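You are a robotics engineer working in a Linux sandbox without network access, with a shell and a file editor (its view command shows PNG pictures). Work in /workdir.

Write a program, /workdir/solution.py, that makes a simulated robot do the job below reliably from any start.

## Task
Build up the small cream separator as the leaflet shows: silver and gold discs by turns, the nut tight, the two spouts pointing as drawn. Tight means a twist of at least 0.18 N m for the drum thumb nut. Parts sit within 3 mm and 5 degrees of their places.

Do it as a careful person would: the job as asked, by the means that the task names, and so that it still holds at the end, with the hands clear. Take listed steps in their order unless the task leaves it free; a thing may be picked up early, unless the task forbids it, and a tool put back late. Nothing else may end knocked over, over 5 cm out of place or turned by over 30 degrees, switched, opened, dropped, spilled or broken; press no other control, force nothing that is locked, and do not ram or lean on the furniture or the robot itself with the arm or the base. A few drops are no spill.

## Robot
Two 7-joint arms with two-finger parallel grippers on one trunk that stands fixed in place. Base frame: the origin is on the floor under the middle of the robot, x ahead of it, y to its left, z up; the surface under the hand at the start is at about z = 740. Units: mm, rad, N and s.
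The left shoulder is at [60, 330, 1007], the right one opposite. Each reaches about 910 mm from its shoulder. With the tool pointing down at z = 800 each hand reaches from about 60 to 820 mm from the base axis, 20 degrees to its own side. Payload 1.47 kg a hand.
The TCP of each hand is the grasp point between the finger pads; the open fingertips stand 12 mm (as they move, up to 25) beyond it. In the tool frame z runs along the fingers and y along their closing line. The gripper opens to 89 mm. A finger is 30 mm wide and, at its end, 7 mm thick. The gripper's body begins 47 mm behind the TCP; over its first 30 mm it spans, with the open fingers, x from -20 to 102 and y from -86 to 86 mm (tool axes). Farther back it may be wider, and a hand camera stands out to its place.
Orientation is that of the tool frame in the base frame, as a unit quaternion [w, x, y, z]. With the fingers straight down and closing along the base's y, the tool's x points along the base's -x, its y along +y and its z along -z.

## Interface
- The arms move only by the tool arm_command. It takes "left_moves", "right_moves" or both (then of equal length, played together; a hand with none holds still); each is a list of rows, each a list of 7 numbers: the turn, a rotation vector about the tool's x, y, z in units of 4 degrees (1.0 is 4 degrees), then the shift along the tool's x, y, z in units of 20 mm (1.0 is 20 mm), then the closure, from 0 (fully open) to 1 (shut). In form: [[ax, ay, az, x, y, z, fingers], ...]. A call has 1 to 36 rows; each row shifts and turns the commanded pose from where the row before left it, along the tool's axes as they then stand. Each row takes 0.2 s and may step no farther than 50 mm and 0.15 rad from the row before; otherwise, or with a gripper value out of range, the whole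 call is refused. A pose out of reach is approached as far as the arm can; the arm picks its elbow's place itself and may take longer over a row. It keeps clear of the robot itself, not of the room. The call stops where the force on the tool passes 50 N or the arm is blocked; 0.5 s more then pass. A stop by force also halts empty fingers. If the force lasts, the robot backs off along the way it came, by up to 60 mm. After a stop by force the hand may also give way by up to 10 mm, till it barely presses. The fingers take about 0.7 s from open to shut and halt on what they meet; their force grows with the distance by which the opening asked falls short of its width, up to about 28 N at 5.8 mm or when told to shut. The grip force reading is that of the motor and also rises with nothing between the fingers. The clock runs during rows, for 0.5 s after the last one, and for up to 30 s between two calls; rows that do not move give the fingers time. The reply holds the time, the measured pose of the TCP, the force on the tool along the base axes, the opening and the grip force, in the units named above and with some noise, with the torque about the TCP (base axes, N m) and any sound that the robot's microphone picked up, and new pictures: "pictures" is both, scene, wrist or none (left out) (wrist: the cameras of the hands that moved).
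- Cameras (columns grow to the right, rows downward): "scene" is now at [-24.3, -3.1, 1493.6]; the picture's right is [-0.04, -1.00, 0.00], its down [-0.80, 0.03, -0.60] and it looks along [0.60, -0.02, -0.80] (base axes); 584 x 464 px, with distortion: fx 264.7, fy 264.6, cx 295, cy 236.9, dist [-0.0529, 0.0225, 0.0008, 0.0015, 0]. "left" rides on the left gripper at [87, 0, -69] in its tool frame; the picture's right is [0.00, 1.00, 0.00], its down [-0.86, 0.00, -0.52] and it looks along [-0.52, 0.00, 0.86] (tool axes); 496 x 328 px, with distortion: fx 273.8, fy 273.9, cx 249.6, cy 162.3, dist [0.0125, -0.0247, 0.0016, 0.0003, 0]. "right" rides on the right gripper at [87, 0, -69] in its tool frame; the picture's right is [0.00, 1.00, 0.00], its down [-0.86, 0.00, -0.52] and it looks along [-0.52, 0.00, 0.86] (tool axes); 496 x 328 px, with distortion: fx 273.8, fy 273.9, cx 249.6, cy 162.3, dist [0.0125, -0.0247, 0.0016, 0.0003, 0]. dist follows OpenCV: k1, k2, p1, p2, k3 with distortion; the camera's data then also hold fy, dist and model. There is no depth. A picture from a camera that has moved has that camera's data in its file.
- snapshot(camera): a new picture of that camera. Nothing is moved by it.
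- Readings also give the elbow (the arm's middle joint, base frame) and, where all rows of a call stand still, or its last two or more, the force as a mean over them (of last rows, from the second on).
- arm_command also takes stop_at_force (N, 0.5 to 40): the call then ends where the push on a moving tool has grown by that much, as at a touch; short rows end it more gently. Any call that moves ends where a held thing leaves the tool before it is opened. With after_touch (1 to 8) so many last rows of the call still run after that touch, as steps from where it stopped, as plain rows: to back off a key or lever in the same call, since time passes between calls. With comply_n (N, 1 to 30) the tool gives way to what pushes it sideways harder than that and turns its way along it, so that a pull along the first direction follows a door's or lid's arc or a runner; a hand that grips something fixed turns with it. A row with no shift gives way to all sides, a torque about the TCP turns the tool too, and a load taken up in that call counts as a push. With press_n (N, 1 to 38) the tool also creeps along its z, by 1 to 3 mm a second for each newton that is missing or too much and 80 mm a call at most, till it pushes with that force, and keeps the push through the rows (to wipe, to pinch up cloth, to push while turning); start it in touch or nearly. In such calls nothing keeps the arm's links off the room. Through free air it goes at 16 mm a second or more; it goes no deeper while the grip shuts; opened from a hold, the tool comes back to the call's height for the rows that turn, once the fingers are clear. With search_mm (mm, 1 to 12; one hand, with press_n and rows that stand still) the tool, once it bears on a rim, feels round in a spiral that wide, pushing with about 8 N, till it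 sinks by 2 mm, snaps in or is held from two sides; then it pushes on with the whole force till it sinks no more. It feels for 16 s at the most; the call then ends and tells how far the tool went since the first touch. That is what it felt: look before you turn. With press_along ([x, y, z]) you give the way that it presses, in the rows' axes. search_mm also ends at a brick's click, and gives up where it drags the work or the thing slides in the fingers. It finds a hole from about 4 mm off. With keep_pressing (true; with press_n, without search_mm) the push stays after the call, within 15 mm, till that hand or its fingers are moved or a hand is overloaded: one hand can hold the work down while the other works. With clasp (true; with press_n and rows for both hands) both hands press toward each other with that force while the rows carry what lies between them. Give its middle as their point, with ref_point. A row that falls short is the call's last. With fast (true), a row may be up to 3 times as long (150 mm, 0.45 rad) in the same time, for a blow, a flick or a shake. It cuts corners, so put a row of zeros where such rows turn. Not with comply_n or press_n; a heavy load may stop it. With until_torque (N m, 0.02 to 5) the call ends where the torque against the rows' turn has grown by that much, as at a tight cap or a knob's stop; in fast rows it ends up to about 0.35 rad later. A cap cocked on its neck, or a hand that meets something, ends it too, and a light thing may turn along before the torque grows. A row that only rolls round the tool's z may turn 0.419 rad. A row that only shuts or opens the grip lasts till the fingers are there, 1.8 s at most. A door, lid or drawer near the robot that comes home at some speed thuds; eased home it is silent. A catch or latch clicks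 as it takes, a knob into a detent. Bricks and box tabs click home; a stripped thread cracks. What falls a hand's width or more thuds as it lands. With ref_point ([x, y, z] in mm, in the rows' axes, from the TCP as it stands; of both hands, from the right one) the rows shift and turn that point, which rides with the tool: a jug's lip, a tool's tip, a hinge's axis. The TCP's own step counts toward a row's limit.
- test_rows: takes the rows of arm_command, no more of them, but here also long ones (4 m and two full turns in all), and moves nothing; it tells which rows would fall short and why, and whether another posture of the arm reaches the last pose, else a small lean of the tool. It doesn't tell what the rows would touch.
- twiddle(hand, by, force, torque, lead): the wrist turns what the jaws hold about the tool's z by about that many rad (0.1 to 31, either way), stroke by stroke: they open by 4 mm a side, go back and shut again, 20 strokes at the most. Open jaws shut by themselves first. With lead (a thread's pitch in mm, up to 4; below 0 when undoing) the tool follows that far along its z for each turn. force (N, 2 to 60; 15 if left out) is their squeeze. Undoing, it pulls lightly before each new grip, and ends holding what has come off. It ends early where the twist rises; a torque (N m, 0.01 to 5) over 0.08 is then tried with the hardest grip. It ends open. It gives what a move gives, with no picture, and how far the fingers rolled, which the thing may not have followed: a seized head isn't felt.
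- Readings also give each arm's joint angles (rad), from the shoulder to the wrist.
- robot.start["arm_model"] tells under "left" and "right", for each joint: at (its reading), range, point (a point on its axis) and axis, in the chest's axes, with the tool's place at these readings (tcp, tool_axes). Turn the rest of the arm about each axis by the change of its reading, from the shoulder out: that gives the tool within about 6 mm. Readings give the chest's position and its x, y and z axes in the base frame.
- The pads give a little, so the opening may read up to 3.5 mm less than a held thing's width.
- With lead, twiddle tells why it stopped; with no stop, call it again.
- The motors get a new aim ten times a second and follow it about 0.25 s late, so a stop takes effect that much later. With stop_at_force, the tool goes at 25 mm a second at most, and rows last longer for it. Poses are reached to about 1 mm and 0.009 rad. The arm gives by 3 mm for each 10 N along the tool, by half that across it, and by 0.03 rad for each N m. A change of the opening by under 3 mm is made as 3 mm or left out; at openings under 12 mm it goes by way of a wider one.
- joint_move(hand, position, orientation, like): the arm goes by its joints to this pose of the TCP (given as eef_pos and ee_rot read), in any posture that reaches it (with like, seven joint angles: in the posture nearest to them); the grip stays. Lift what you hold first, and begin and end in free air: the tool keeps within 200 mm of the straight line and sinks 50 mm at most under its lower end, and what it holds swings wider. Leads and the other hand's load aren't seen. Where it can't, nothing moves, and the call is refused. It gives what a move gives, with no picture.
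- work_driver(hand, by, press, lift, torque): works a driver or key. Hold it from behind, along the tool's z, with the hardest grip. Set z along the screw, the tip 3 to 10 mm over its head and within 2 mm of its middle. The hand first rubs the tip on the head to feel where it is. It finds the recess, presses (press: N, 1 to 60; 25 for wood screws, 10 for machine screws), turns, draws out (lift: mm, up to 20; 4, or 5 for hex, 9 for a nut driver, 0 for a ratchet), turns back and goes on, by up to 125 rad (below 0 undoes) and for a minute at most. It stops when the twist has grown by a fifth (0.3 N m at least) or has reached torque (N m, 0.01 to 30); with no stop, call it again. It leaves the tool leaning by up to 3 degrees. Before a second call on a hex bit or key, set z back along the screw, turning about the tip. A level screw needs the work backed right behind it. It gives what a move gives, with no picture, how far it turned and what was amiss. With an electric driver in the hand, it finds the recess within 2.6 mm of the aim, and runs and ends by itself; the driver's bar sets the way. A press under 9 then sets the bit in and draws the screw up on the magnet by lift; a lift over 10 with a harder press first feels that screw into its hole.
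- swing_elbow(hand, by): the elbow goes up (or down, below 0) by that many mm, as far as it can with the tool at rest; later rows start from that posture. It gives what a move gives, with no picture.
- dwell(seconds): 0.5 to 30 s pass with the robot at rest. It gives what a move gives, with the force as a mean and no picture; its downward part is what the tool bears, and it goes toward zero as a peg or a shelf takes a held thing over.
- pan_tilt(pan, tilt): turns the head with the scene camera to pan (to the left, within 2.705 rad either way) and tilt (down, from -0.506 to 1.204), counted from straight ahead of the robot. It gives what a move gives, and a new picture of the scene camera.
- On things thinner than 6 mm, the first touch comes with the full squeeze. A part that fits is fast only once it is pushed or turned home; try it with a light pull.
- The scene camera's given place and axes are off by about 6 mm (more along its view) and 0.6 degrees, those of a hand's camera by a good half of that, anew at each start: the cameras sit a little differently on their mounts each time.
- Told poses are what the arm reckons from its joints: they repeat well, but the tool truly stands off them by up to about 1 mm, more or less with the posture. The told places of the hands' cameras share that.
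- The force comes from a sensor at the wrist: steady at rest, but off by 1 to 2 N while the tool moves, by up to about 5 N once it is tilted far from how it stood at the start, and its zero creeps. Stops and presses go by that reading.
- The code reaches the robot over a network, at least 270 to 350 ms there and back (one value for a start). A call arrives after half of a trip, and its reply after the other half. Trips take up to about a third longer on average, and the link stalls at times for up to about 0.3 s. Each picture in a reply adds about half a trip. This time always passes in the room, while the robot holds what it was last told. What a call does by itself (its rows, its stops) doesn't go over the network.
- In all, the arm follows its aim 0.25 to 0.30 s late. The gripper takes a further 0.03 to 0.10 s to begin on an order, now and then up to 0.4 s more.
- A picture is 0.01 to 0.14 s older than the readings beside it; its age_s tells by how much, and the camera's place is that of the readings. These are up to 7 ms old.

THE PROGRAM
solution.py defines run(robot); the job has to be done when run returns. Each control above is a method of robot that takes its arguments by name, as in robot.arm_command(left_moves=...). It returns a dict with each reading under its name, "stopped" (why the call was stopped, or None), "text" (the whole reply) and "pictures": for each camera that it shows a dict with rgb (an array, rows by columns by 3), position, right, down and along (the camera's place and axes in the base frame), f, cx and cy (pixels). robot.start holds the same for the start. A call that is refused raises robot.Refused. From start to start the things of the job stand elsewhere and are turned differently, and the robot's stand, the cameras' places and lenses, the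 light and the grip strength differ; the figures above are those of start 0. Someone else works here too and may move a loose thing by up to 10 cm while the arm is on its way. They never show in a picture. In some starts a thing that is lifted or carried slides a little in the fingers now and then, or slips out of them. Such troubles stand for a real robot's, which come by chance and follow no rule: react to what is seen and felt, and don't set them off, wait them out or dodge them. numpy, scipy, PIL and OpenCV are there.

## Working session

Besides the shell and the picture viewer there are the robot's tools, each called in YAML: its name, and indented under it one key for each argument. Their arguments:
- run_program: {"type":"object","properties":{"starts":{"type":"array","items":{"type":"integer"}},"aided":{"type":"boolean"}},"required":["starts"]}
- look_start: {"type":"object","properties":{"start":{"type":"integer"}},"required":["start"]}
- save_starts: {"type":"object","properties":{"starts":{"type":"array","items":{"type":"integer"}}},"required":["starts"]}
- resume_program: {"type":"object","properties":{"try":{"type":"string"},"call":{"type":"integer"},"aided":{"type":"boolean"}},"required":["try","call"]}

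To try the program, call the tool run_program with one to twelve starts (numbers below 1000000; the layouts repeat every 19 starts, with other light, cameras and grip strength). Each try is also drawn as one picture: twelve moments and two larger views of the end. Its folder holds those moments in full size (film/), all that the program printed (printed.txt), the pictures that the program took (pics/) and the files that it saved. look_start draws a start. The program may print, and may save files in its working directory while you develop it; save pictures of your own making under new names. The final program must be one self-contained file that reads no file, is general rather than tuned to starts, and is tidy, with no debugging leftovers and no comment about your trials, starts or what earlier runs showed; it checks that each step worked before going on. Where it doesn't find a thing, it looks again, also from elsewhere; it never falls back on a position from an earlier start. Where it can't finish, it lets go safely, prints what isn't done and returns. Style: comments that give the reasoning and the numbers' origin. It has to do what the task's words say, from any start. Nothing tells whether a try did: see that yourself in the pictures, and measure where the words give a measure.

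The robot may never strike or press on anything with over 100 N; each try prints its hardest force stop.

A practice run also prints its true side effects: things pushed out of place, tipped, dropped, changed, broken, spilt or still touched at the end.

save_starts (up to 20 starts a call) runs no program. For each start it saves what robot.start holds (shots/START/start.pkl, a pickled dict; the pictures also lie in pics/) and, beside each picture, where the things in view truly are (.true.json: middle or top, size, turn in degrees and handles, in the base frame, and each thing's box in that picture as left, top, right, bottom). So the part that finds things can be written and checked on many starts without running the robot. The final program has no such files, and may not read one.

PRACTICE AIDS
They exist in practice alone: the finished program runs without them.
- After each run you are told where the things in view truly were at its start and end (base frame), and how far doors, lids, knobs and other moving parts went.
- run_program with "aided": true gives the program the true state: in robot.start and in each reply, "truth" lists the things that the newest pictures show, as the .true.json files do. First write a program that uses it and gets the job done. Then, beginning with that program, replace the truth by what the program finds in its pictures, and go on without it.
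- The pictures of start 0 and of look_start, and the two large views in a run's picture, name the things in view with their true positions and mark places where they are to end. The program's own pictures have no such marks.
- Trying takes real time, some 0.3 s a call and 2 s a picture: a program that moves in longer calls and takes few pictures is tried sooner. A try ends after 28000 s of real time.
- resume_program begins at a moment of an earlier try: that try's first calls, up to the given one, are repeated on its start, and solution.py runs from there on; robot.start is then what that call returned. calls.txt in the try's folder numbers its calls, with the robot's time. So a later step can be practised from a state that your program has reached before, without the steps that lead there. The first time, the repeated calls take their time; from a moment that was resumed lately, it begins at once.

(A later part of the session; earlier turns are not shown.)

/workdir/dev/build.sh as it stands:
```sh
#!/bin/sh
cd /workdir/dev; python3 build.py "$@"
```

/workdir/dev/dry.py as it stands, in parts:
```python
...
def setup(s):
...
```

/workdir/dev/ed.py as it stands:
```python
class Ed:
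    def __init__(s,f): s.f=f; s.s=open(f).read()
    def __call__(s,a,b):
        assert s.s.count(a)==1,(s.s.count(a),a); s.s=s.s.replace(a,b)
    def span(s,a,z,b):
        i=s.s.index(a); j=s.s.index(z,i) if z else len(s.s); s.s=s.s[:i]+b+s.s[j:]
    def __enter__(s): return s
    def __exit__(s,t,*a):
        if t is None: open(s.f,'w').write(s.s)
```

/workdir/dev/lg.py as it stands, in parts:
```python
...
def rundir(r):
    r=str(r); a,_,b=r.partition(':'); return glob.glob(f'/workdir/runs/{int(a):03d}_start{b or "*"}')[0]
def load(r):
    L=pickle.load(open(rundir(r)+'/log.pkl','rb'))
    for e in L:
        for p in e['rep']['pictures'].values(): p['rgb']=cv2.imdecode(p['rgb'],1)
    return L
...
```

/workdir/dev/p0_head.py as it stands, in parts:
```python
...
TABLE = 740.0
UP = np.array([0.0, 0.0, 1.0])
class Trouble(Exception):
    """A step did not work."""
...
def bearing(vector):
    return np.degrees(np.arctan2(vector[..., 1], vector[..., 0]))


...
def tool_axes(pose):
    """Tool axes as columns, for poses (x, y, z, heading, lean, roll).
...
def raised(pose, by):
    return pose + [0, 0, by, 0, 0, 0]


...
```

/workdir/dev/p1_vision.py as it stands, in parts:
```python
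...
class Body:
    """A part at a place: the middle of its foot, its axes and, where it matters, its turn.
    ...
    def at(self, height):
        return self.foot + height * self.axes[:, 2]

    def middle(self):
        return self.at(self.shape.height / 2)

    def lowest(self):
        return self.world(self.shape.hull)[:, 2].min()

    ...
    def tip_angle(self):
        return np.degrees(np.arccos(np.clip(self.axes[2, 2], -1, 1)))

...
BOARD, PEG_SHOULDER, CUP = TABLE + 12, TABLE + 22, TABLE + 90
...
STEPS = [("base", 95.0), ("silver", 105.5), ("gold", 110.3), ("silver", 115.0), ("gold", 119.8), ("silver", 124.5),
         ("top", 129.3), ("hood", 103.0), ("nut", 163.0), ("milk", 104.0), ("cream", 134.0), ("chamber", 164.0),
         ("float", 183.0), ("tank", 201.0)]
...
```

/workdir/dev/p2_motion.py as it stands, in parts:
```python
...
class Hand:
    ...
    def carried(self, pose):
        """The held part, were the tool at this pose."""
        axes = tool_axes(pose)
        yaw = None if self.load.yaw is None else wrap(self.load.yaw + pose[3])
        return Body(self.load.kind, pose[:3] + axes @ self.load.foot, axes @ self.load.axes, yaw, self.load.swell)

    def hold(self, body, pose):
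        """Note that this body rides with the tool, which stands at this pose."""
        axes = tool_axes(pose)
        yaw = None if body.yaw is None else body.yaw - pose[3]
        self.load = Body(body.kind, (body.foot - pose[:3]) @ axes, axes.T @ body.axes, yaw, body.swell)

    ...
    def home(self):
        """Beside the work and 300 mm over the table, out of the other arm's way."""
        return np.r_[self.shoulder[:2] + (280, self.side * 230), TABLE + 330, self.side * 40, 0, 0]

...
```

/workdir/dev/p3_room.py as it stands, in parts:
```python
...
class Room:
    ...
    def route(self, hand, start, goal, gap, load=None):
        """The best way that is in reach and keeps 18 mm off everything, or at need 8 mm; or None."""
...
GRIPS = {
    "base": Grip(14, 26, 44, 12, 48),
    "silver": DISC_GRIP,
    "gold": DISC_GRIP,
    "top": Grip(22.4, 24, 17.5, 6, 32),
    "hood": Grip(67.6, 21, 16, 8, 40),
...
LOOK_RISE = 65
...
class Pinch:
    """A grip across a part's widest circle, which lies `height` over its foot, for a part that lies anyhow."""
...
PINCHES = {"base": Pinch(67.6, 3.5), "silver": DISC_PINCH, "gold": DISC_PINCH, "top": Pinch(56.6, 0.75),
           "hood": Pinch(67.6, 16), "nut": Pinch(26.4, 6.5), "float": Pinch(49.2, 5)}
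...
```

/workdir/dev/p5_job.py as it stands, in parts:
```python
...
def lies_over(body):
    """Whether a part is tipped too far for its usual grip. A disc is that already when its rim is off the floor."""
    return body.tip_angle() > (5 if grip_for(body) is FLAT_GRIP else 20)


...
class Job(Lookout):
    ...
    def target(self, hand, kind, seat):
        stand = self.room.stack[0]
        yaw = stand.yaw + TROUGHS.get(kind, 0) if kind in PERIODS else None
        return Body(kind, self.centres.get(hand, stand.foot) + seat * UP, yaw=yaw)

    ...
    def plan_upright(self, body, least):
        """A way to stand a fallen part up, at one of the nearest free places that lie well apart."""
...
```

View /workdir/tmp/a.png

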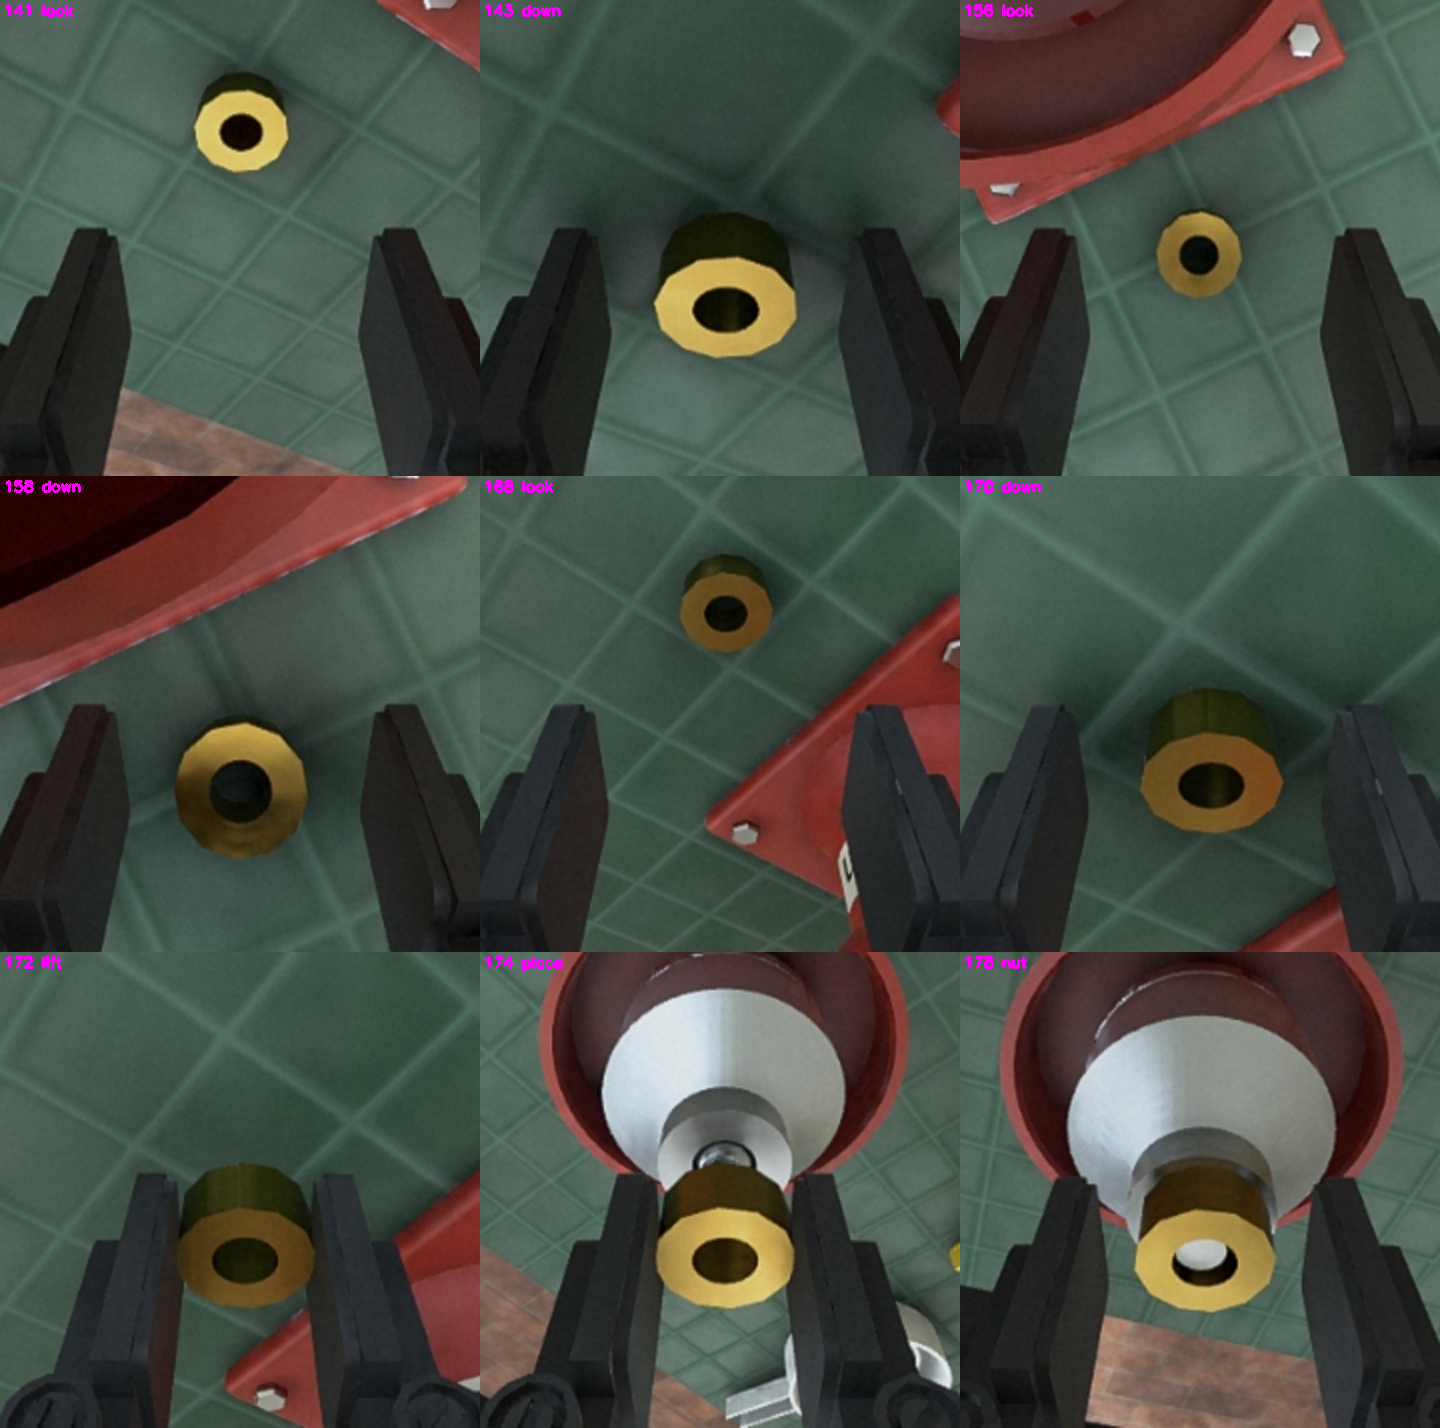

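```bash
cd /workdir/dev; grep -h -B1 "twiddle" ../runs/03[1-3]_*/dbg.txt | grep placed | awk '{print $3}' | sort -n | tr '\n' ' '; echo; for f in ../runs/03[1-3]_*/dbg.txt; do grep -E "^\[[0-9]+\] twiddle" $f | head -6 | sed -E 's/.*twiddle (None|the).*nut \[ *[-0-9.]+ +[-0-9.]+ +([-0-9.]+) *\].*/\1:\2/' | tr '\n' ' '; echo; done; grep -n -A28 "def tighten" p5_job.py; grep -n -A22 "def stand_up" p5_job.py; grep -n -A28 "def measure" p4_look.py
```

```text
0.88 9.04 9.22 9.3 9.31 9.42 9.48 9.5 9.52 9.68 9.68 9.78 9.81 9.85 9.97 10.0 10.02 10.15 10.21 10.25 10.36 10.46 10.49 10.62 10.65 10.67 10.72 10.8 
None:6.37 None:3.08 None:0.18 the:0.1 the:-0.04 
None:6.23 None:3.41 None:-0.18 the:0.06 the:0.1 
None:6.5 None:3.28 the:0.21 the:0.11 
None:6.18 None:3.14 the:0.02 the:-0.39 
None:6.8 None:3.32 the:0.14 the:0.39 
None:6.72 None:3.25 the:0.09 the:0.27 
None:7.15 None:3.92 the:0.42 the:0.51 
None:6.55 None:3.25 None:0.11 the:0.5 the:-0. 
None:6.89 None:3.68 the:0.68 the:0.74 
None:6.12 None:2.91 None:-0.22 the:-0.01 the:-0.01 
None:6.29 None:3.26 None:-0.01 the:0.13 the:0.06 
None:6.16 None:3.17 None:0.41 the:0.53 the:0.5 
None:6.74 None:3.23 the:0.05 the:0.76 
None:6.52 None:2.93 None:-0.07 the:-0.15 the:-0.22 
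None:5.7 None:2.68 the:-0.25 the:-0.31 
None:6.61 None:3.08 the:0.19 the:-0.21 
None:6.65 None:3.13 None:0.35 the:0.05 the:0.3 
None:6.29 None:2.98 the:0.1 the:-0.24 
None:6.5 None:3.35 the:0.38 the:-0.16 
None:7.4 None:4.11 None:1.07 the:0.88 the:1.19 
None:6.62 None:3.06 None:0.15 the:-0.22 the:0.2 
None:0.14 None:0.65 None:0.07 None:-0.1 None:0.04 None:0.41 
None:6.81 None:3.55 the:0.57 the:0.46 
None:6.81 None:3.34 None:0.35 the:0.37 the:0.17 
None:6.8 None:3.38 None:0.01 the:0.19 the:-0.01 
None:6.36 None:3.23 the:-0.12 the:0.02 
None:7.18 None:3.94 the:0.47 the:0.68 
None:6.94 None:3.63 the:0.68 the:0.36 
292:    def tighten(self, hand, target):
293-        """Run the nut down its 2 mm thread until the twist has twice risen to TIGHT with the nut on the hood."""
294-        TAG[0] = "nut"
295-        hand.load, grip, firm = None, GRIPS["nut"], 0
296-        for _ in range(10):
297-            reply = self.link.call("twiddle", hand=hand.name, by=10.0, force=15, torque=TIGHT, lead=2.0)
298-            hand.aim, hand.opening = hand.pose(), grip.width + 12
299-            view = hand.view()
300-            nut = locate(view, target, np.arange(-3.0, 14)[:, None] * UP, (0.3, 0.3, 3, 0.02, 0.02, 0.1))
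301-            dbg("twiddle", reply["stopped"], reply["fingers rolled"], hand.aim, "nut", nut.foot - target.foot, nut.merit)
302-            if nut.merit < 0.5 or colouring(view, nut) < 0.5:
303-                raise Trouble("the nut has left the stem")
304-            resisted = "torque" in (reply["stopped"] or "")
305-            if resisted and nut.foot[2] > target.foot[2] + 4.5:
306-                # A nut that binds this high has started askew: back it off by a turn.
307-                self.link.call("twiddle", hand=hand.name, by=-6.0, force=15, lead=-2.0)
308-                hand.aim, resisted = hand.pose(), False
309-            firm = firm + 1 if resisted else 0
310-            # The tool wanders by a few mm, so it is centred anew, high enough to follow 10 rad (3.2 mm) of thread.
311-            hand.must_move(grip.poses(target.foot + 2 * UP, hand.aim[3:4], 0, 0)[0], step=3)
312-            if firm == 2:
313-                # Tightening has driven the drum to the end of its play; bring it back square with the spindle.
314-                hand.set_opening(grip.width - 8)
315-                hand.move(hand.aim + [0, 0, 0, SOCKET_PLAY, 0, 0])
316-                self.nut_tight = True
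317-                return
318-        raise Trouble("the nut does not come tight")
319-
320-    @staticmethod
439:    def stand_up(self, transfer):
440-        """Swing a pinched part over and lower it. Where it then comes to rest has to be seen."""
441-        hand, place, arc = transfer.hand, transfer.place, np.zeros((1, 6))
442-        body = hand.carried(place)
443-        if transfer.grip.rolls and ROLLED < body.tip_angle() < 100:
444-            # The middle swings round the edge that stands on the table, as far down as the hand may go.
445-            radius, height = transfer.grip.width / 2, body.at(transfer.grip.height)[2] - TABLE
446-            tips = np.linspace(np.radians(body.tip_angle()), np.arcsin(np.clip(height / radius, 0.6, 0.9)), 16)[:, None]
447-            arc = radius * (np.sin(tips) * UP - np.cos(tips) * toward(bearing(body.axes[:, 2])))
448-            arc = np.c_[arc, 0 * arc]
449-            place = np.r_[(place + arc[0] - arc[-1])[:2], place[2] + arc[0, 2] - height, place[3:]]
450-        TAG[0] = "swing"
451-        hand.must_move(raised(hand.aim, transfer.lift), step=10, pictures="wrist")
452-        self.go(hand, raised(place, transfer.lift))
453-        self.lower(hand, place, 3 * transfer.grip.rolls)
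454-        dbg("swung", hand.pose() - place, hand.gap(), body.tip_angle())
455-        if len(arc) > 1:
456-            # 3 mm lower, the edge bears on the table with some 10 N and does not slide.
457-            hand.move(*raised(hand.aim + arc - arc[0], -3), stop_at_force=28, pictures="wrist")
458-            dbg("rolled", hand.pose() - transfer.place, hand.gap(), hand.read("wrist_force"), np.degrees(tips[-1]))
459-        self.hints = [transfer.target.foot]
460-        self.fallen.add(body.kind)
461-        self.release(hand)
158:    def measure(self, hand, view, guess, floor):
159-        """A part that lies anyhow near a guess, by this picture and two more from other sides; or None."""
160-        TAG[0] = "measure"
161-        swing = view.tool[3] - hand.outward(guess.middle())
162-        views = [self.look_at(hand, guess.middle(), 280, 0, wrap(swing + turn)) for turn in (120, -120)]
163-        views = [view] + [other for other in views if other]
164-        body = triangulate(views, guess, floor, self.neighbours(guess))
165-        dbg("  measure", body.kind, body.middle(), "tip", body.tip_angle(), "low", body.lowest() - TABLE, body.merit)
166-        if len(views) < 2 or body.merit < 0.65 or body.lowest() < TABLE - 6:
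167-            return None
168-        # It may be a part that is known already, or a piece of a trough or of the crank.
169-        for other in self.room.loose + self.room.stack:
170-            if other.shape is body.shape and np.linalg.norm(body.middle() - other.middle()) < 12:
171-                return None
172-            if len(appendages(other)) and apart(body.middle()[None, None], 0, appendages(other)) < -2:
173-                return None
174-        rest = min((TABLE, BOARD, PEG_SHOULDER), key=lambda level: abs(level - body.lowest()))
175-        if abs(rest - body.lowest()) < 4:
176-            body = Body(body.kind, body.foot, np.eye(3) if body.tip_angle() < 5 else body.axes)
177-            body.foot[2] += rest - body.lowest()
178-        if body.kind in TROUGHS:
179-            yaws = [yaw for view in views if (yaw := trough_direction(view, body)) is not None]
180-            body.yaw = yaws[0] if yaws else None
181-        return None if body.kind in TROUGHS and body.yaw is None else body
182-
183-    def may_lie_at(self, point, tried):
184-        return (self.room.off_leaflet(point) > 0 and min(np.linalg.norm(point - place) for place in self.ground) < 300
185-                and all(np.linalg.norm((point - place)[:2]) > 25 for place in tried))
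186-
```

```bash
cd /workdir/dev; cat > /tmp/e.py <<'EOF'
from ed import Ed
with Ed('p3_room.py') as r:
    r('''        self.rim_turn, self.failed = 0.0, []
''','''        self.rim_turn, self.failed, self.nut_axis = 0.0, [], UP
''')
    r('''    def off_leaflet(self, points):
''','''    def axis_of(self, body):
        """Where a part's upper end points. The nut's ends look alike, so it goes by what was last known, else up."""
        axis = body.axes[:, 2]
        return -axis if body.kind == "nut" and axis @ (self.nut_axis + 0.3 * UP) < 0 else axis

    def off_leaflet(self, points):
''')
    r('''PINCHES[body.kind], body.shape, body.axes[:, 2]''','''PINCHES[body.kind], body.shape, room.axis_of(body)''')
with Ed('p4_look.py') as r:
    r('''        rest = min((TABLE, BOARD, PEG_SHOULDER)''','''        if body.kind == "nut" and body.tip_angle() > 90:
            body = Body("nut", body.at(body.shape.height), body.axes * [1, -1, -1])
        rest = min((TABLE, BOARD, PEG_SHOULDER)''')
with Ed('p5_job.py') as r:
    r('''if lies_over(body)]''','''if lies_over(body) or self.room.axis_of(body)[2] < 0]''')
    r('''        hand.load, grip, firm = None, GRIPS["nut"], 0
''','''        hand.load, grip, firm, idle = None, GRIPS["nut"], 0, 0
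''')
    r('''            firm = firm + 1 if resisted else 0
''','''            firm = firm + 1 if resisted else 0
            idle = idle + 1 if not resisted and nut.foot[2] < target.foot[2] + 2 else 0
            if idle == 3:
                # Nearly five turns on the hood with no twist: the thread takes the nut only one way up.
                self.room.nut_axis = -UP
                raise Trouble("the nut turns freely on the stem and has to be turned over")
''')
    r('''        self.hints = [transfer.target.foot]
        self.fallen.add(body.kind)
''','''        if body.kind == "nut":
            self.room.nut_axis = tool_axes(place) @ tool_axes(transfer.pick).T @ self.room.axis_of(transfer.body)
        self.hints = [transfer.target.foot]
        self.fallen.add(body.kind)
''')
EOF
PYTHONPATH=. python3 /tmp/e.py; ./build.sh state=33:60:999; cat dry2.py | head -40
```

```text
calls with state [26, 42, 55, 68, 81, 95, 110, 124, 140, 151, 212, 254, 296, 339]
from dry import *
rnd=np.random.default_rng(int(sys.argv[1]))
for s in map(int,sys.argv[2:]):
    out=[]; t0=time.time()
    for kind,tilt in (('silver',180),('silver',180),('hood',122),('hood',122),('hood',90),('top',124),('nut',90),('base',112),('float',142),('gold',15)):
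        job=setup(s); room=job.room; n=[k for k,_ in STEPS].index(kind)
        for k,seat in STEPS[:n]:
            room.loose.remove([b for b in room.loose if b.kind==k][0]); room.stack.append(job.target(None,k,seat))
        old=[b for b in room.loose if b.kind==kind][0]
        while True:
            p=old.foot+(room.stack[0].foot-old.foot)*rnd.random()+np.r_[rnd.normal(0,50,2),0]; p[2]=740
            C=room.cylinders([old])[:-1]
            if apart(p[None,None]-100*UP,0,C[C[:,3]>753])[0]>old.shape.radius+3: break
        floor=752 if apart(p[None,None]-100*UP,0,C)[0]<0 else 740
        b=Body(kind,p,Rotation.from_euler('ZY',[rnd.random()*360,tilt],degrees=True).as_matrix()); b.foot+=p-b.middle(); b.foot[2]+=floor-b.lowest()
        room.loose[room.loose.index(old)]=b; o=f'{kind[:3]}{tilt}{"B"*(floor>740)}:'
        for _ in range(3):
            t=job.plan_upright(b,1.0) or job.plan_upright(b,-6.0)
            if t is None: o+=f'NONE{room.off_axis(b.middle()):.0f}'; break
            h=t.hand; r1=room.route(h,h.home(),raised(t.pick,LOOK_RISE),t.grip.opening); h.hold(b,t.pick); room.loose.remove(b)
            r2=room.route(h,raised(t.pick,60),raised(t.place,60),t.grip.width,h.load); b=h.carried(t.place); h.load=None
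            o+=f"{h.name[0]}{t.pick[4]:.0f}>{t.place[4]:.0f}={b.tip_angle():.0f}d{b.lowest()-740:.0f}"+('' if r1 else '!R1')+('' if r2 else '!R2')+','
            b.foot[2]+=740-b.lowest(); room.loose.append(b)
            if b.tip_angle()<(97 if t.grip.rolls else 66): break
        out.append(o)
    print(s,' '.join(out),f'{time.time()-t0:.0f}s',flush=True)
```

```bash
cd /workdir/dev; ./build.sh; cat > dry3.py <<'EOF'
from dry import *
for s in range(19):
    job=setup(s); room=job.room; n=8
    for k,seat in STEPS[:n]:
        room.loose.remove([b for b in room.loose if b.kind==k][0]); room.stack.append(job.target(None,k,seat))
    old=[b for b in room.loose if b.kind=='nut'][0]; out=[]
    for b in (job.target(None,'nut',163.0), old):
        room.loose=[x for x in room.loose if x.kind!='nut']+[b]; room.nut_axis=-UP; o=''
        for _ in range(4):
            t=job.plan_upright(b,1.0) or job.plan_upright(b,-6.0)
            if t is None: o+='NONE'; break
            h=t.hand; r1=room.route(h,h.home(),raised(t.pick,LOOK_RISE),t.grip.opening); h.hold(b,t.pick); room.loose.remove(b)
            r2=room.route(h,raised(t.pick,60),raised(t.place,60),t.grip.width,h.load)
            room.nut_axis=tool_axes(t.place)@tool_axes(t.pick).T@room.axis_of(b)
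            b=h.carried(t.place); h.load=None; tip=np.degrees(np.arccos(room.nut_axis[2]))
            o+=f"{h.name[0]}{t.pick[4]:.0f}>{t.place[4]:.0f}={tip:.0f}d{b.lowest()-740:.0f}"+('' if r1 else '!R1')+('' if r2 else '!R2')+','
            if tip<60: break
            b=Body('nut',b.middle(),Rotation.from_euler('ZY',[bearing(room.nut_axis),90],degrees=True).as_matrix()); b.foot[2]+=740-b.lowest(); room.loose.append(b)
        out.append(o)
    print(s,' | '.join(out),flush=True)
EOF
timeout 550 python3 dry3.py
```

```text
0 l-20>70=90d17,l50>-25=15d10, | l-20>70=90d17,l5>60=35d7,
1 r-20>70=90d17,l5>55=40d6, | r-20>70=90d17,l5>55=40d6,
2 r-20>70=90d17,l25>65=50d2, | l-20>70=90d17,l25>65=50d2,
3 r-20>70=90d17,l15>65=40d3, | r-20>70=90d17,l15>65=40d3,
4 r-20>70=90d17,r25>65=50d2, | r-20>70=90d17!R2,l15>60=45d2,
5 r-20>70=90d17,r25>65=50d2, | r-20>70=90d17!R2,l65>65=90d3,r-25>50=15d16,
6 r-20>70=90d17,l15>65=40d3, | r-20>70=90d17,l15>65=40d3,
7 r-20>70=90d17,l5>65=30d8, | r-20>70=90d17,l5>65=30d8,
8 r-20>70=90d17,l25>65=50d2, | l-20>70=90d17,l5>65=30d8,
9 r-20>70=90d17,r-0>-40=50d5, | r-20>70=90d17,l10>65=35d5,
10 r-20>70=90d17,r-25>50=15d16, | r-20>70=90d17,r-25>50=15d16,
11 r-20>70=90d17,l-25>45=20d14, | r-20>70=90d17,l-35>40=15d14,
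12 r-20>70=90d17,r5>65=30d8, | l-20>70=90d17,l10>65=35d5,
13 r-20>70=90d17,l-10>65=15d16, | r-20>70=90d17,l-10>65=15d16,
14 r-20>70=90d17,l15>65=40d3, | l-20>70=90d17,r50>50=90d3,r-25>50=15d16,
15 l-20>70=90d17,r-0>65=25d8, | r-20>70=90d17,r-0>-40=50d5,
16 r-20>70=90d17,l-0>50=40d4, | l-20>70=90d17,r-0>65=25d8,
17 r-20>70=90d17,l15>65=40d3, | r-20>70=90d17,l15>65=40d3,
18 r-20>70=90d17,l-15>60=15d17, | l-20>70=90d17,l20>65=45d2,
```

```bash
cd /workdir/dev; ./build.sh state=33:60:151 count=1; sed -n 149,153p ../runs/033_start60/calls.txt | cut -c1-100
```

```text
149 506.8 s arm_command
150 510.7 s joint_move
151 511.8 s joint_move
152 517.3 s arm_command
153 526.3 s arm_command
```

resume_program:
  try: "033_start60"
  call: 151
  aided: true

```text
start 60: the program ran to its end; ended at 1540 s after 185 calls; force stops 0; side effects: none; picture: runs/034_start60/film.png
truly, at the start (base frame, mm): drum base middle [524.0, -147.0, 779.0], turned -25.0 degrees; cone disc middle [581.0, 196.0, 771.0], turned -87.0 degrees; cone disc middle [488.0, 279.0, 771.0], turned -87.0 degrees; cone disc middle [497.0, 103.0, 771.0], turned -87.0 degrees; cone disc middle [585.0, 108.0, 771.0], turned -87.0 degrees; cone disc middle [493.0, 191.0, 771.0], turned -87.0 degrees; top disc middle [576.0, 283.0, 775.0], turned -87.0 degrees; drum hood middle [486.0, -253.0, 770.0], turned 71.0 degrees; milk spout middle [511.0, -396.0, 759.0], turned -180.0 degrees; cream spout middle [730.0, -329.0, 759.0], turned -160.0 degrees; float chamber middle [489.0, -544.0, 762.0], turned 171.0 degrees; float middle [784.0, -461.0, 752.0], turned -84.0 degrees; milk tank middle [908.0, 171.0, 794.0], turned 68.0 degrees; drum thumb nut middle [546.0, -26.0, 746.0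], turned -127.0 degrees; peg board middle [537.0, 193.0, 760.0], turned -87.0 degrees
truly, at the end (base frame, mm): drum base middle [649.0, -100.0, 874.0], turned 1.0 degrees; drum hood middle [650.0, -100.0, 873.0], turned 70.0 degrees; milk spout middle [511.0, -396.0, 759.0], turned -180.0 degrees; cream spout middle [730.0, -329.0, 759.0], turned -160.0 degrees; float chamber middle [489.0, -544.0, 762.0], turned 171.0 degrees; float middle [784.0, -461.0, 752.0], turned -84.0 degrees; milk tank middle [908.0, 171.0, 794.0], turned 68.0 degrees; drum thumb nut middle [649.0, -100.0, 910.0], turned -93.0 degrees; separator stand crank middle [752.0, -100.0, 781.0], turned to 0.0 degrees (shut 0.0, open 360.0); peg board middle [537.0, 193.0, 760.0], turned -87.0 degrees
truly, parts that move: separator stand crank turns from 0 (shut) to 360 (open) degrees: 0 at the start, 0 to 0 on the way, 0 at the end
Trouble: the nut turns freely on the stem and has to be turned over.
Trouble: the nut turns freely on the stem and has to be turned over.
Trouble: the thumb nut is not where it was.
calls 185 cpu 73.5
```

```bash
cd /workdir/dev; sed -n '/\[2[0-9]\] twiddle/,$p' ../runs/034_start60/dbg.txt | grep -v -E "held|down |gap |check" | cut -c1-200; cat > nt.py <<'EOF'
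import pickle,sys,glob
from lg import rundir
L=pickle.load(open(rundir(sys.argv[1])+'/log.pkl','rb')); last=None; out=[]
for e in L:
    t=[x for x in e['rep'].get('truth',[]) or [] if sys.argv[2] in str(x.get('name'))]
    if t and e['tag'] in ('release','search','measure','look','nut','recover'):
        k=(t[0]['centre'],t[0]['tilt'])
        if last is None or k[1]!=last[1] or max(abs(a-b) for a,b in zip(k[0],last[0]))>8: out.append(f"{e['n']}:{[int(v) for v in k[0]]}t{k[1]}"); last=k
print(' '.join(out))
EOF
python3 nt.py 34:60 nut
```

```text
[27] twiddle None 10.0 [ 648.9  -100.    932.5   -12.52   -0.07    0.68] nut [-0.05  0.02  0.85] 0.94
[30] twiddle None 10.0 [ 649.8  -101.    932.6   -45.54   -0.36   -0.03] nut [-0.35 -0.42  0.26] 0.94
[33] twiddle None 10.0 [ 649.4  -101.4   931.7   -78.97    0.03   -0.57] nut [-0.13 -0.11 -0.13] 0.94
[33] TROUBLE the nut turns freely on the stem and has to be turned over 
[42] ===== nut right [646.8  -97.15 932.59 120.   -25.     0.  ] [ 640.   -500.    769.03   58.67   65.      0.  ] 82.51
[43] look nut [ 0.08 -1.02 -0.05] 0.95 1.0
[46] shut [-0.33 -1.19  0.  ] 0.86 0.35
[50] swung [ 0.2   0.   -0.53 -0.52 -0.09  0.51] 26.8 90.29
[52] search ['nut'] [ 640. -500.  740.] 0
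[53]   strays nut [([671.0, -452.0, 747.0], 1.0), ([668.0, -455.0, 746.0], 1.0), ([722.0, -359.0, 746.0], 0.88), ([712.0, -284.0, 746.0], 0.87)]
[56]   measure nut [ 671.41 -452.15  745.76] tip 0.54 low -0.87 1.0
[56] ===== nut right [ 671.46 -452.19  768.2   -11.29    0.      0.  ] [ 650.18 -100.7   930.78   -8.76    0.      0.  ] -55.05
[57] look nut [0.54 0.47 0.02] 1.0 1.0
[60] shut [ 0.14 -0.55 -0.  ] 0.91 0.07
[65] placed 0.95 [-0.2 -0.5  0.9] 26.8 [0. 0. 0.]
[67] twiddle None 10.0 [ 648.9  -100.9   932.1   -42.2    -0.31    0.49] nut [-0.25 -0.23  0.59] 0.92
[70] twiddle None 10.0 [ 649.3  -100.9   931.1   -74.89   -0.14    0.18] nut [ 0.07 -0.04 -0.18] 0.96
[73] twiddle None 10.0 [ 650.2  -100.6   932.6  -108.3    -0.16   -0.03] nut [ 0.31 -0.17 -0.45] 0.92
[73] TROUBLE the nut turns freely on the stem and has to be turned over 
[82] ===== nut right [647.82 -98.8  932.18 120.   -20.     0.  ] [720.    20.   772.01 -17.05  70.     0.  ] 91.95
[83] look nut [ 0.95 -1.82 -0.02] 0.87 0.99
[86] shut [-0.83 -0.01  0.  ] 0.96 0.4
[91] swung [ 0.5  -0.6  -0.01  0.15 -0.35  0.13] 26.8 90.14
[93] search ['nut'] [720.  20. 740.] 0
[96]   strays nut [([745.0, 16.0, 746.0], 0.8), ([606.0, 172.0, 746.0], 0.86), ([603.0, 243.0, 746.0], 0.9)]
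[98]   measure nut [605.98 264.75 755.21] tip 88.94 low 1.99 0.55
[101]   measure nut [602.03 182.42 747.9 ] tip 77.74 low -6.28 0.55
[101] search ['nut'] [720.  20. 740.] 80
[102]   strays nut [([590.0, 103.0, 747.0], 0.4), ([498.0, 187.0, 747.0], 0.41), ([581.0, 278.0, 747.0], 0.69), ([745.0, 17.0, 746.0], 0.77), ([612.0, 81.0, 746.0], 0.82), ([474.0, 73.0, 746.0], 0.78)
[104]   measure nut [614.74 102.09 746.77] tip 91.03 low -6.44 0.58
[106]   measure nut [469.21  85.82 762.55] tip 91.46 low 9.29 0.43
[106] search ['nut'] [720.  20. 740.] -80
[107]   strays nut [([496.0, 185.0, 747.0], 0.41), ([744.0, 16.0, 746.0], 0.79), ([587.0, 193.0, 746.0], 0.77), ([464.0, 196.0, 746.0], 0.81)]
[109]   measure nut [466.81 182.65 755.03] tip 117.37 low 0.42 0.43
[111]   measure nut [744.21  17.02 751.82] tip 91.99 low -1.49 0.83
[111] ===== nut left [745.5   16.64 771.49 -16.36  15.    -0.  ] [740.   140.   769.03 -60.61  65.     0.  ] -9.28
[112] look nut [-0.44 -0.03  0.2 ] 0.89 0.03
[112] TROUBLE the thumb nut is not where it was 
[120] search ['nut'] [737.97  18.85 740.  ] 0
[122]   strays nut [([744.0, 17.0, 746.0], 0.77), ([608.0, 189.0, 746.0], 0.9)]
[125]   measure nut [612.42 173.85 740.58] tip 98.79 low -13.36 0.59
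[127]   measure nut [743.67  17.55 764.67] tip 91.02 low 11.45 0.8
[127] ===== nut left [744.96  17.18 783.38 -15.98  15.    -0.  ] [740.   220.   769.03 -54.18  65.     0.  ] 1.6
[128] look nut [ 3.99 -1.06 -0.25] 0.59 0.98
[131] shut [ 2.22 -0.9  -0.  ] 0.54 -0.2
[135] swung [-0.3   0.4   9.57 -0.03 -0.07  0.08] 24.0 138.99
[137] search ['nut'] [740. 220. 740.] 0
[140]   strays nut [([750.0, 205.0, 747.0], 1.0), ([591.0, 105.0, 747.0], 0.48), ([580.0, 77.0, 747.0], 0.42), ([613.0, 81.0, 746.0], 0.85), ([611.0, 143.0, 746.0], 0.88), ([752.0, 200.0, 746.0], 1.0)
[143]   measure nut [749.74 205.29 746.21] tip 0.72 low -0.45 1.0
[143] ===== nut left [750.17 205.23 770.04 -10.24   8.     0.  ] [540.36 -19.98 770.04   3.9    8.     0.  ] -48.42
[144] look nut [-0.29 -0.02  0.03] 1.0 1.0
[147] shut [ 0.   -0.35 -0.  ] 0.89 0.12
[153] placed -0.0 [-0.1  0.8 -0.3] 26.5 [0. 0. 0.]
[155] ===== nut right [540.69 -20.13 768.2   32.82   0.     0.  ] [ 650.18 -100.7   930.78   51.24    0.      0.  ] -54.73
[157] look nut [-0.98  0.41  0.01] 1.0 1.0
[160] shut [-0.02  0.57 -0.  ] 0.87 0.05
[165] placed 10.65 [ 0.4 -0.2  0.4] 26.5 [0. 0. 0.]
[167] twiddle None 10.0 [ 649.6  -100.5   940.4    18.06   -0.32   -0.53] nut [ 0.03 -0.07  6.75] 1.0
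[170] twiddle None 10.0 [ 649.9  -100.1   928.4   -14.95   -0.42   -0.29] nut [0.07 0.11 3.08] 1.0
[173] twiddle None 10.0 [ 649.7  -100.4   929.1   -48.31    0.01   -0.87] nut [0.1  0.1  0.46] 0.94
[175]   TEXT twiddle ['stopped: the twist at the wrist rose to the torque asked for']
[176] twiddle the twist at the wrist rose to the torque asked for 0.18 [ 649.1  -100.    932.6   -63.76   -0.32    0.07] nut [0.23 0.14 0.37] 0.94
[178]   TEXT twiddle ['stopped: the twist at the wrist rose to the torque asked for']
[179] twiddle the twist at the wrist rose to the torque asked for 0.04 [ 649.4  -100.6   932.6   -73.49    0.07   -0.09] nut [0.23 0.07 0.37] 0.95
1:[559, -94, 746]t180 26:[649, -100, 910]t180 51:[673, -451, 746]t180 66:[649, -101, 910]t180 92:[744, 19, 753]t90 136:[749, 206, 746]t0 154:[540, -19, 746]t0 166:[650, -100, 916]t0
```

```bash
cd /workdir/dev; python3 lg.py 34:60 93,102,107,110,111,112,122,127,128 1.3 3
```

```text
(no output)
```

View /workdir/tmp/a.png

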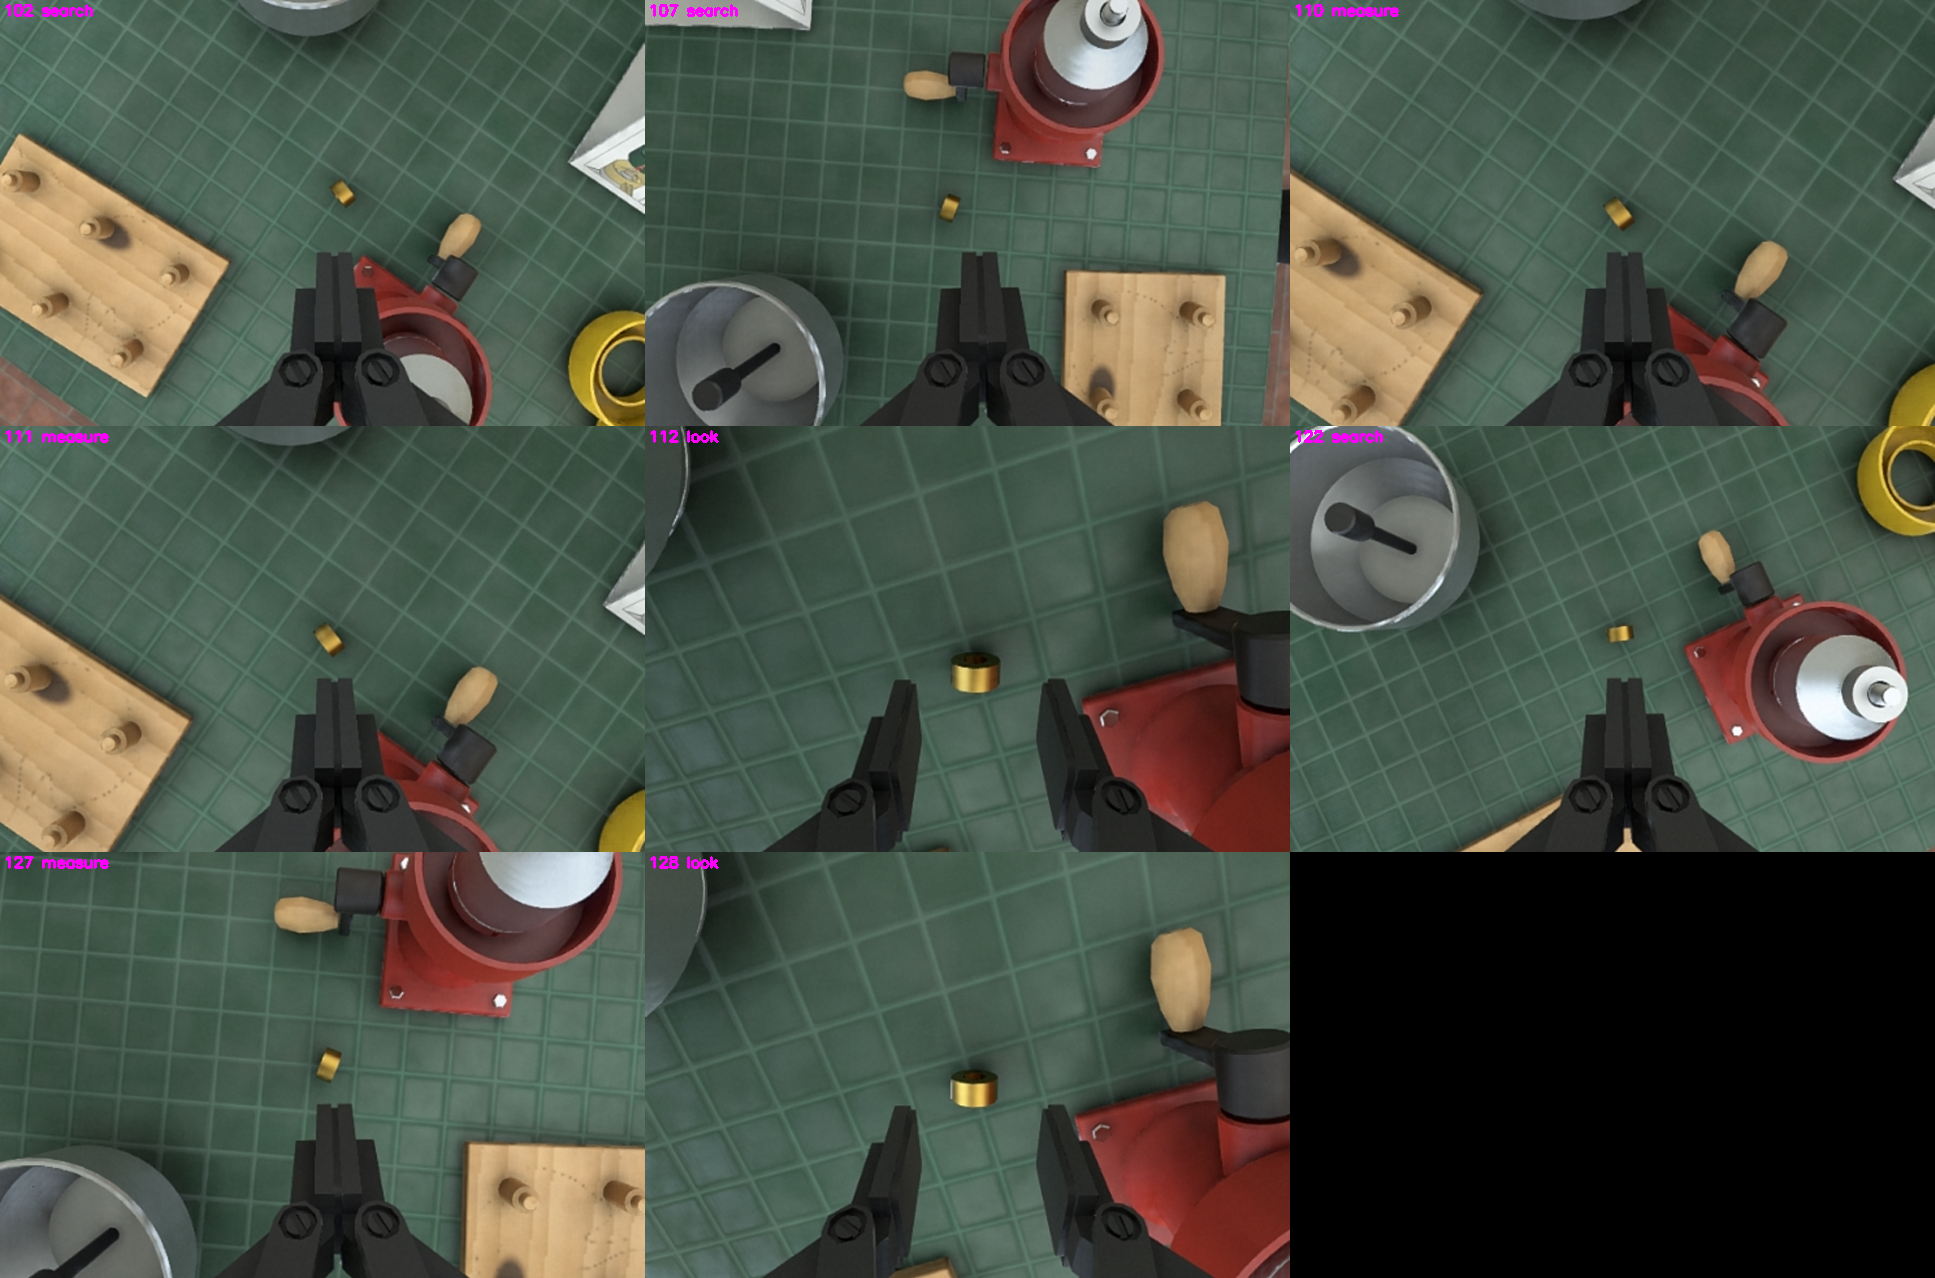

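```bash
cd /workdir/dev; grep -n "PINCHES\|pinch\.height\|grip\.height" p*_*.py | cut -c1-170; cat > /tmp/e.py <<'EOF'
from ed import Ed
with Ed('p3_room.py') as r:
    r('''# A disc that is rolled down''','''# A nut that stands on an end is pinched near the upper one, where the fingers have room to lean far.
END_PINCH = Pinch(26.4, 11)
# A disc that is rolled down''')
    r('''def pinch_picks(room''','''def pinch_for(body):
    return END_PINCH if body.kind == "nut" and body.tip_angle() < 20 else PINCHES[body.kind]


def pinch_picks(room''')
    r('''    pinch = PINCHES[body.kind]
''','''    pinch = pinch_for(body)
''')
    r('''PINCHES[body.kind], body.shape, room''','''pinch_for(body), body.shape, room''')
EOF
PYTHONPATH=. python3 /tmp/e.py; ./build.sh; timeout 550 python3 dry3.py
```

```text
p3_room.py:287:PINCHES = {"base": Pinch(67.6, 3.5), "silver": DISC_PINCH, "gold": DISC_PINCH, "top": Pinch(56.6, 0.75),
p3_room.py:295:    pinch = PINCHES[body.kind]
p3_room.py:296:    near = room.stack + [body] if room.off_axis(body.at(pinch.height)) < 60 else [body]
p3_room.py:309:    pinch = PINCHES[kind]
p3_room.py:328:    pinch, shape, axis = PINCHES[body.kind], body.shape, room.axis_of(body)
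p3_room.py:329:    centre, leans = body.at(pinch.height), np.arange(-60.0, 81, 5)
p3_room.py:350:            lowest = ((shape.hull - pinch.height * UP) @ [np.sin(last), 0, np.cos(last)]).min()
p5_job.py:67:        if not places or body.kind not in PINCHES:
p5_job.py:450:            radius, height = transfer.grip.width / 2, body.at(transfer.grip.height)[2] - TABLETraceback (most recent call last):
  File "/workdir/dev/dry3.py", line 1, in <module>
    from dry import *
  File "/workdir/dev/dry.py", line 1, in <module>
    from core import *
  File "/workdir/dev/core.py", line 2, in <module>
    for f in sorted(glob.glob('/workdir/dev/p[0-9]_*.py')): exec(compile(open(f).read(),f,'exec'))
                                                            ~~~~^^^^^^^^^^^^^^^^^^^^^^^^^^^^^^^^^^
  File "/workdir/dev/p0_head.py", line 14, in <module>
    from scipy import ndimage
  File "<frozen importlib._bootstrap>", line 1420, in _handle_fromlist
    return _importlib.import_module(f'scipy.{name}')
           ~~~~~~~~~~~~~~~~~~~~~~~~^^^^^^^^^^^^^^^^^
    return _bootstrap._gcd_import(name[level:], package, level)
           ~~~~~~~~~~~~~~~~~~~~~~^^^^^^^^^^^^^^^^^^^^^^^^^^^^^^
    from ._support_alternative_backends import *
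    from scipy._lib._array_api import (
        is_cupy, is_jax, scipy_namespace_for, SCIPY_ARRAY_API
    )
    from scipy._lib.array_api_compat import (
    ...<11 lines>...
    )
    from numpy import *  # noqa: F403  # pyright: ignore[reportWildcardImportFromLibrary]
    ^^^^^^^^^^^^^^^^^^^
  File "<frozen importlib._bootstrap>", line 1418, in _handle_fromlist
  File "<frozen importlib._bootstrap>", line 1420, in _handle_fromlist
    import numpy.f2py as f2py
    from . import diagnose, f2py2e
    from . import (
    ...<8 lines>...
    )
    from .crackfortran import markoutercomma
    from pathlib import Path
    from ._local import *
    import ntpath
  File "<frozen importlib._bootstrap>", line 1360, in _find_and_load
  File "<frozen importlib._bootstrap>", line 1331, in _find_and_load_unlocked
  File "<frozen importlib._bootstrap>", line 935, in _load_unlocked
  File "<frozen importlib._bootstrap>", line 1176, in exec_module
  File "<frozen ntpath>", line 172, in <module>
  File "/workdir/dev/nt.py", line 3, in <module>
    L=pickle.load(open(rundir(sys.argv[1])+'/log.pkl','rb')); last=None; out=[]
                              ~~~~~~~~^^^
IndexError: list index out of range
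```

```bash
cd /workdir/dev; mv nt.py track.py; cat > /tmp/e.py <<'EOF'
from ed import Ed
with Ed('p3_room.py') as r:
    r('''            lowest = ((shape.hull - pinch.height * UP) @ [np.sin(last), 0, np.cos(last)]).min()
''','''            lowest = (hull @ [np.sin(last), 0, np.cos(last)]).min()
''')
    r('''    topples = np.degrees(''','''    hull = (shape.hull - pinch.height * UP) * (axis @ body.axes[:, 2])
    topples = np.degrees(''')
EOF
PYTHONPATH=. python3 /tmp/e.py; ./build.sh; timeout 550 python3 dry3.py
```

```text
0 r80>-40=60d8,l55>-20=15d9, | l-40>65=75d13,l-0>65=25d10,
1 r80>-40=60d8,r-0>-40=50d5, | r60>-40=80d7,r-0>-40=50d5,
2 r80>-40=60d8,r-0>-40=50d5, | l-40>65=75d13,r15>60=45d2,
3 r80>-40=60d8,l65>-10=15d7, | l-40>65=75d13,l15>65=40d3,
4 r80>-40=60d8,r5>-40=45d7, | r65>-40=75d7,r5>-40=45d7,
5 r80>-35=65d6,l65>0=25d2, | r65>-40=75d7,r40>-35=15d13!R1,
6 r80>-40=60d8,r5>-40=45d7, | r-35>65=80d13,l15>65=40d3,
7 r80>-40=60d8,l50>-25=15d10, | l-40>65=75d13,l5>65=30d8,
8 r-60>65=55d13, | l-40>65=75d13,l15>65=40d3,
9 r80>-40=60d8,r50>-25=15d10, | r60>-40=80d7,r50>-25=15d10,
10 r80>-40=60d8,r45>-30=15d11, | r-35>60=85d12,l-10>65=15d16,
11 l80>-40=60d8,r-25>50=15d16, | r-35>60=85d12,l5>45=50d5,
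12 r80>-40=60d8,l40>-35=15d13, | l-40>65=75d13,l10>65=35d5,
13 r80>-40=60d8,l40>-35=15d13, | r-40>65=75d13,l-10>65=15d16,
14 r80>-40=60d8, | r60>-40=80d7,r45>-30=15d11,
15 r80>-40=60d8,r45>-30=15d11, | r60>-40=80d7,r45>-30=15d11,
16 r80>-40=60d8,l35>-40=15d14, | l55>-40=85d7,r35>-40=15d14,
17 l80>-40=60d8,r35>-40=15d14, | l-40>60=80d12,l15>65=40d3,
18 r80>-35=65d6,l65>-5=20d4, | l-40>65=75d13,l5>65=30d8,
```

```bash
cd /workdir/dev; grep -n "LOOK_RISE" p*_*.py | cut -c1-170; grep -n -B2 -A22 "def on_table" p4_look.py | cut -c1-150
```

```text
p3_room.py:197:LOOK_RISE = 65
p3_room.py:247:        first = pose_costs(room, hand, picks, LOOK_RISE, grip.opening, source, least)
p3_room.py:306:        costs = pose_costs(room, hand, poses, LOOK_RISE, pinch.opening, near, least)
p5_job.py:102:        view = self.go(hand, raised(transfer.pick, LOOK_RISE))
p5_job.py:120:        hand.must_move(pose + np.r_[(LOOK_RISE - 10) * way_up, 0, 0, 0], settle=0)
187-                and all(np.linalg.norm((point - place)[:2]) > 25 for place in tried))
188-
189:    def on_table(self, view, point):
190-        """Whether the mat or the pegs' board is round this point, and not the floor beyond the table's edge."""
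191-        round_it = np.r_[point[:2], TABLE] + 75 * toward(np.arange(0.0, 360, 10))
192-        round_it = round_it[view.shows(round_it, self.room.stack + self.room.loose)]
193-        return (len(round_it) < 6 or any(np.linalg.norm(point - peg) < 90 for peg in self.room.pegs)
194-                or tinted("mat", view.sample(view.rgb, view.project(round_it)[None])).mean() > 0.4)
195-
196-    def find_fallen(self, hand, view, tried):
197-        """Add a missing part that this picture shows in any attitude, on the table or in the stand's cup."""
198-        for kind in sorted(set(self.missing()) & self.fallen):
199-            known = self.room.stack + self.room.loose
200-            guesses = [(body, body.middle(), TABLE) for body in detect(view, [kind])
201-                       if not any(overlap(body, other) for other in known)]
202-            for floor in (TABLE, CUP):
203-                points = [point for point in strays(view, kind, known, floor) if self.may_lie_at(point, tried)
204-                          and (self.on_table(view, point) if floor == TABLE else self.room.off_axis(point) < 60)]
205-                for point in points[:3]:
206-                    blockers = self.neighbours(Body(kind, point))
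207-                    guesses += [(guess, point, floor) for guess in tumbled(view, kind, point, floor, blockers)[:1]]
208-            dbg("  strays", kind, [(np.round(p).tolist(), round(float(g.merit), 2)) for g, p, f in guesses])
209-            for guess, point, floor in sorted(guesses, key=lambda guess: -guess[0].merit)[:2]:
210-                if guess.merit > 0.58 and self.may_lie_at(point, tried):
211-                    tried.append(point)
```

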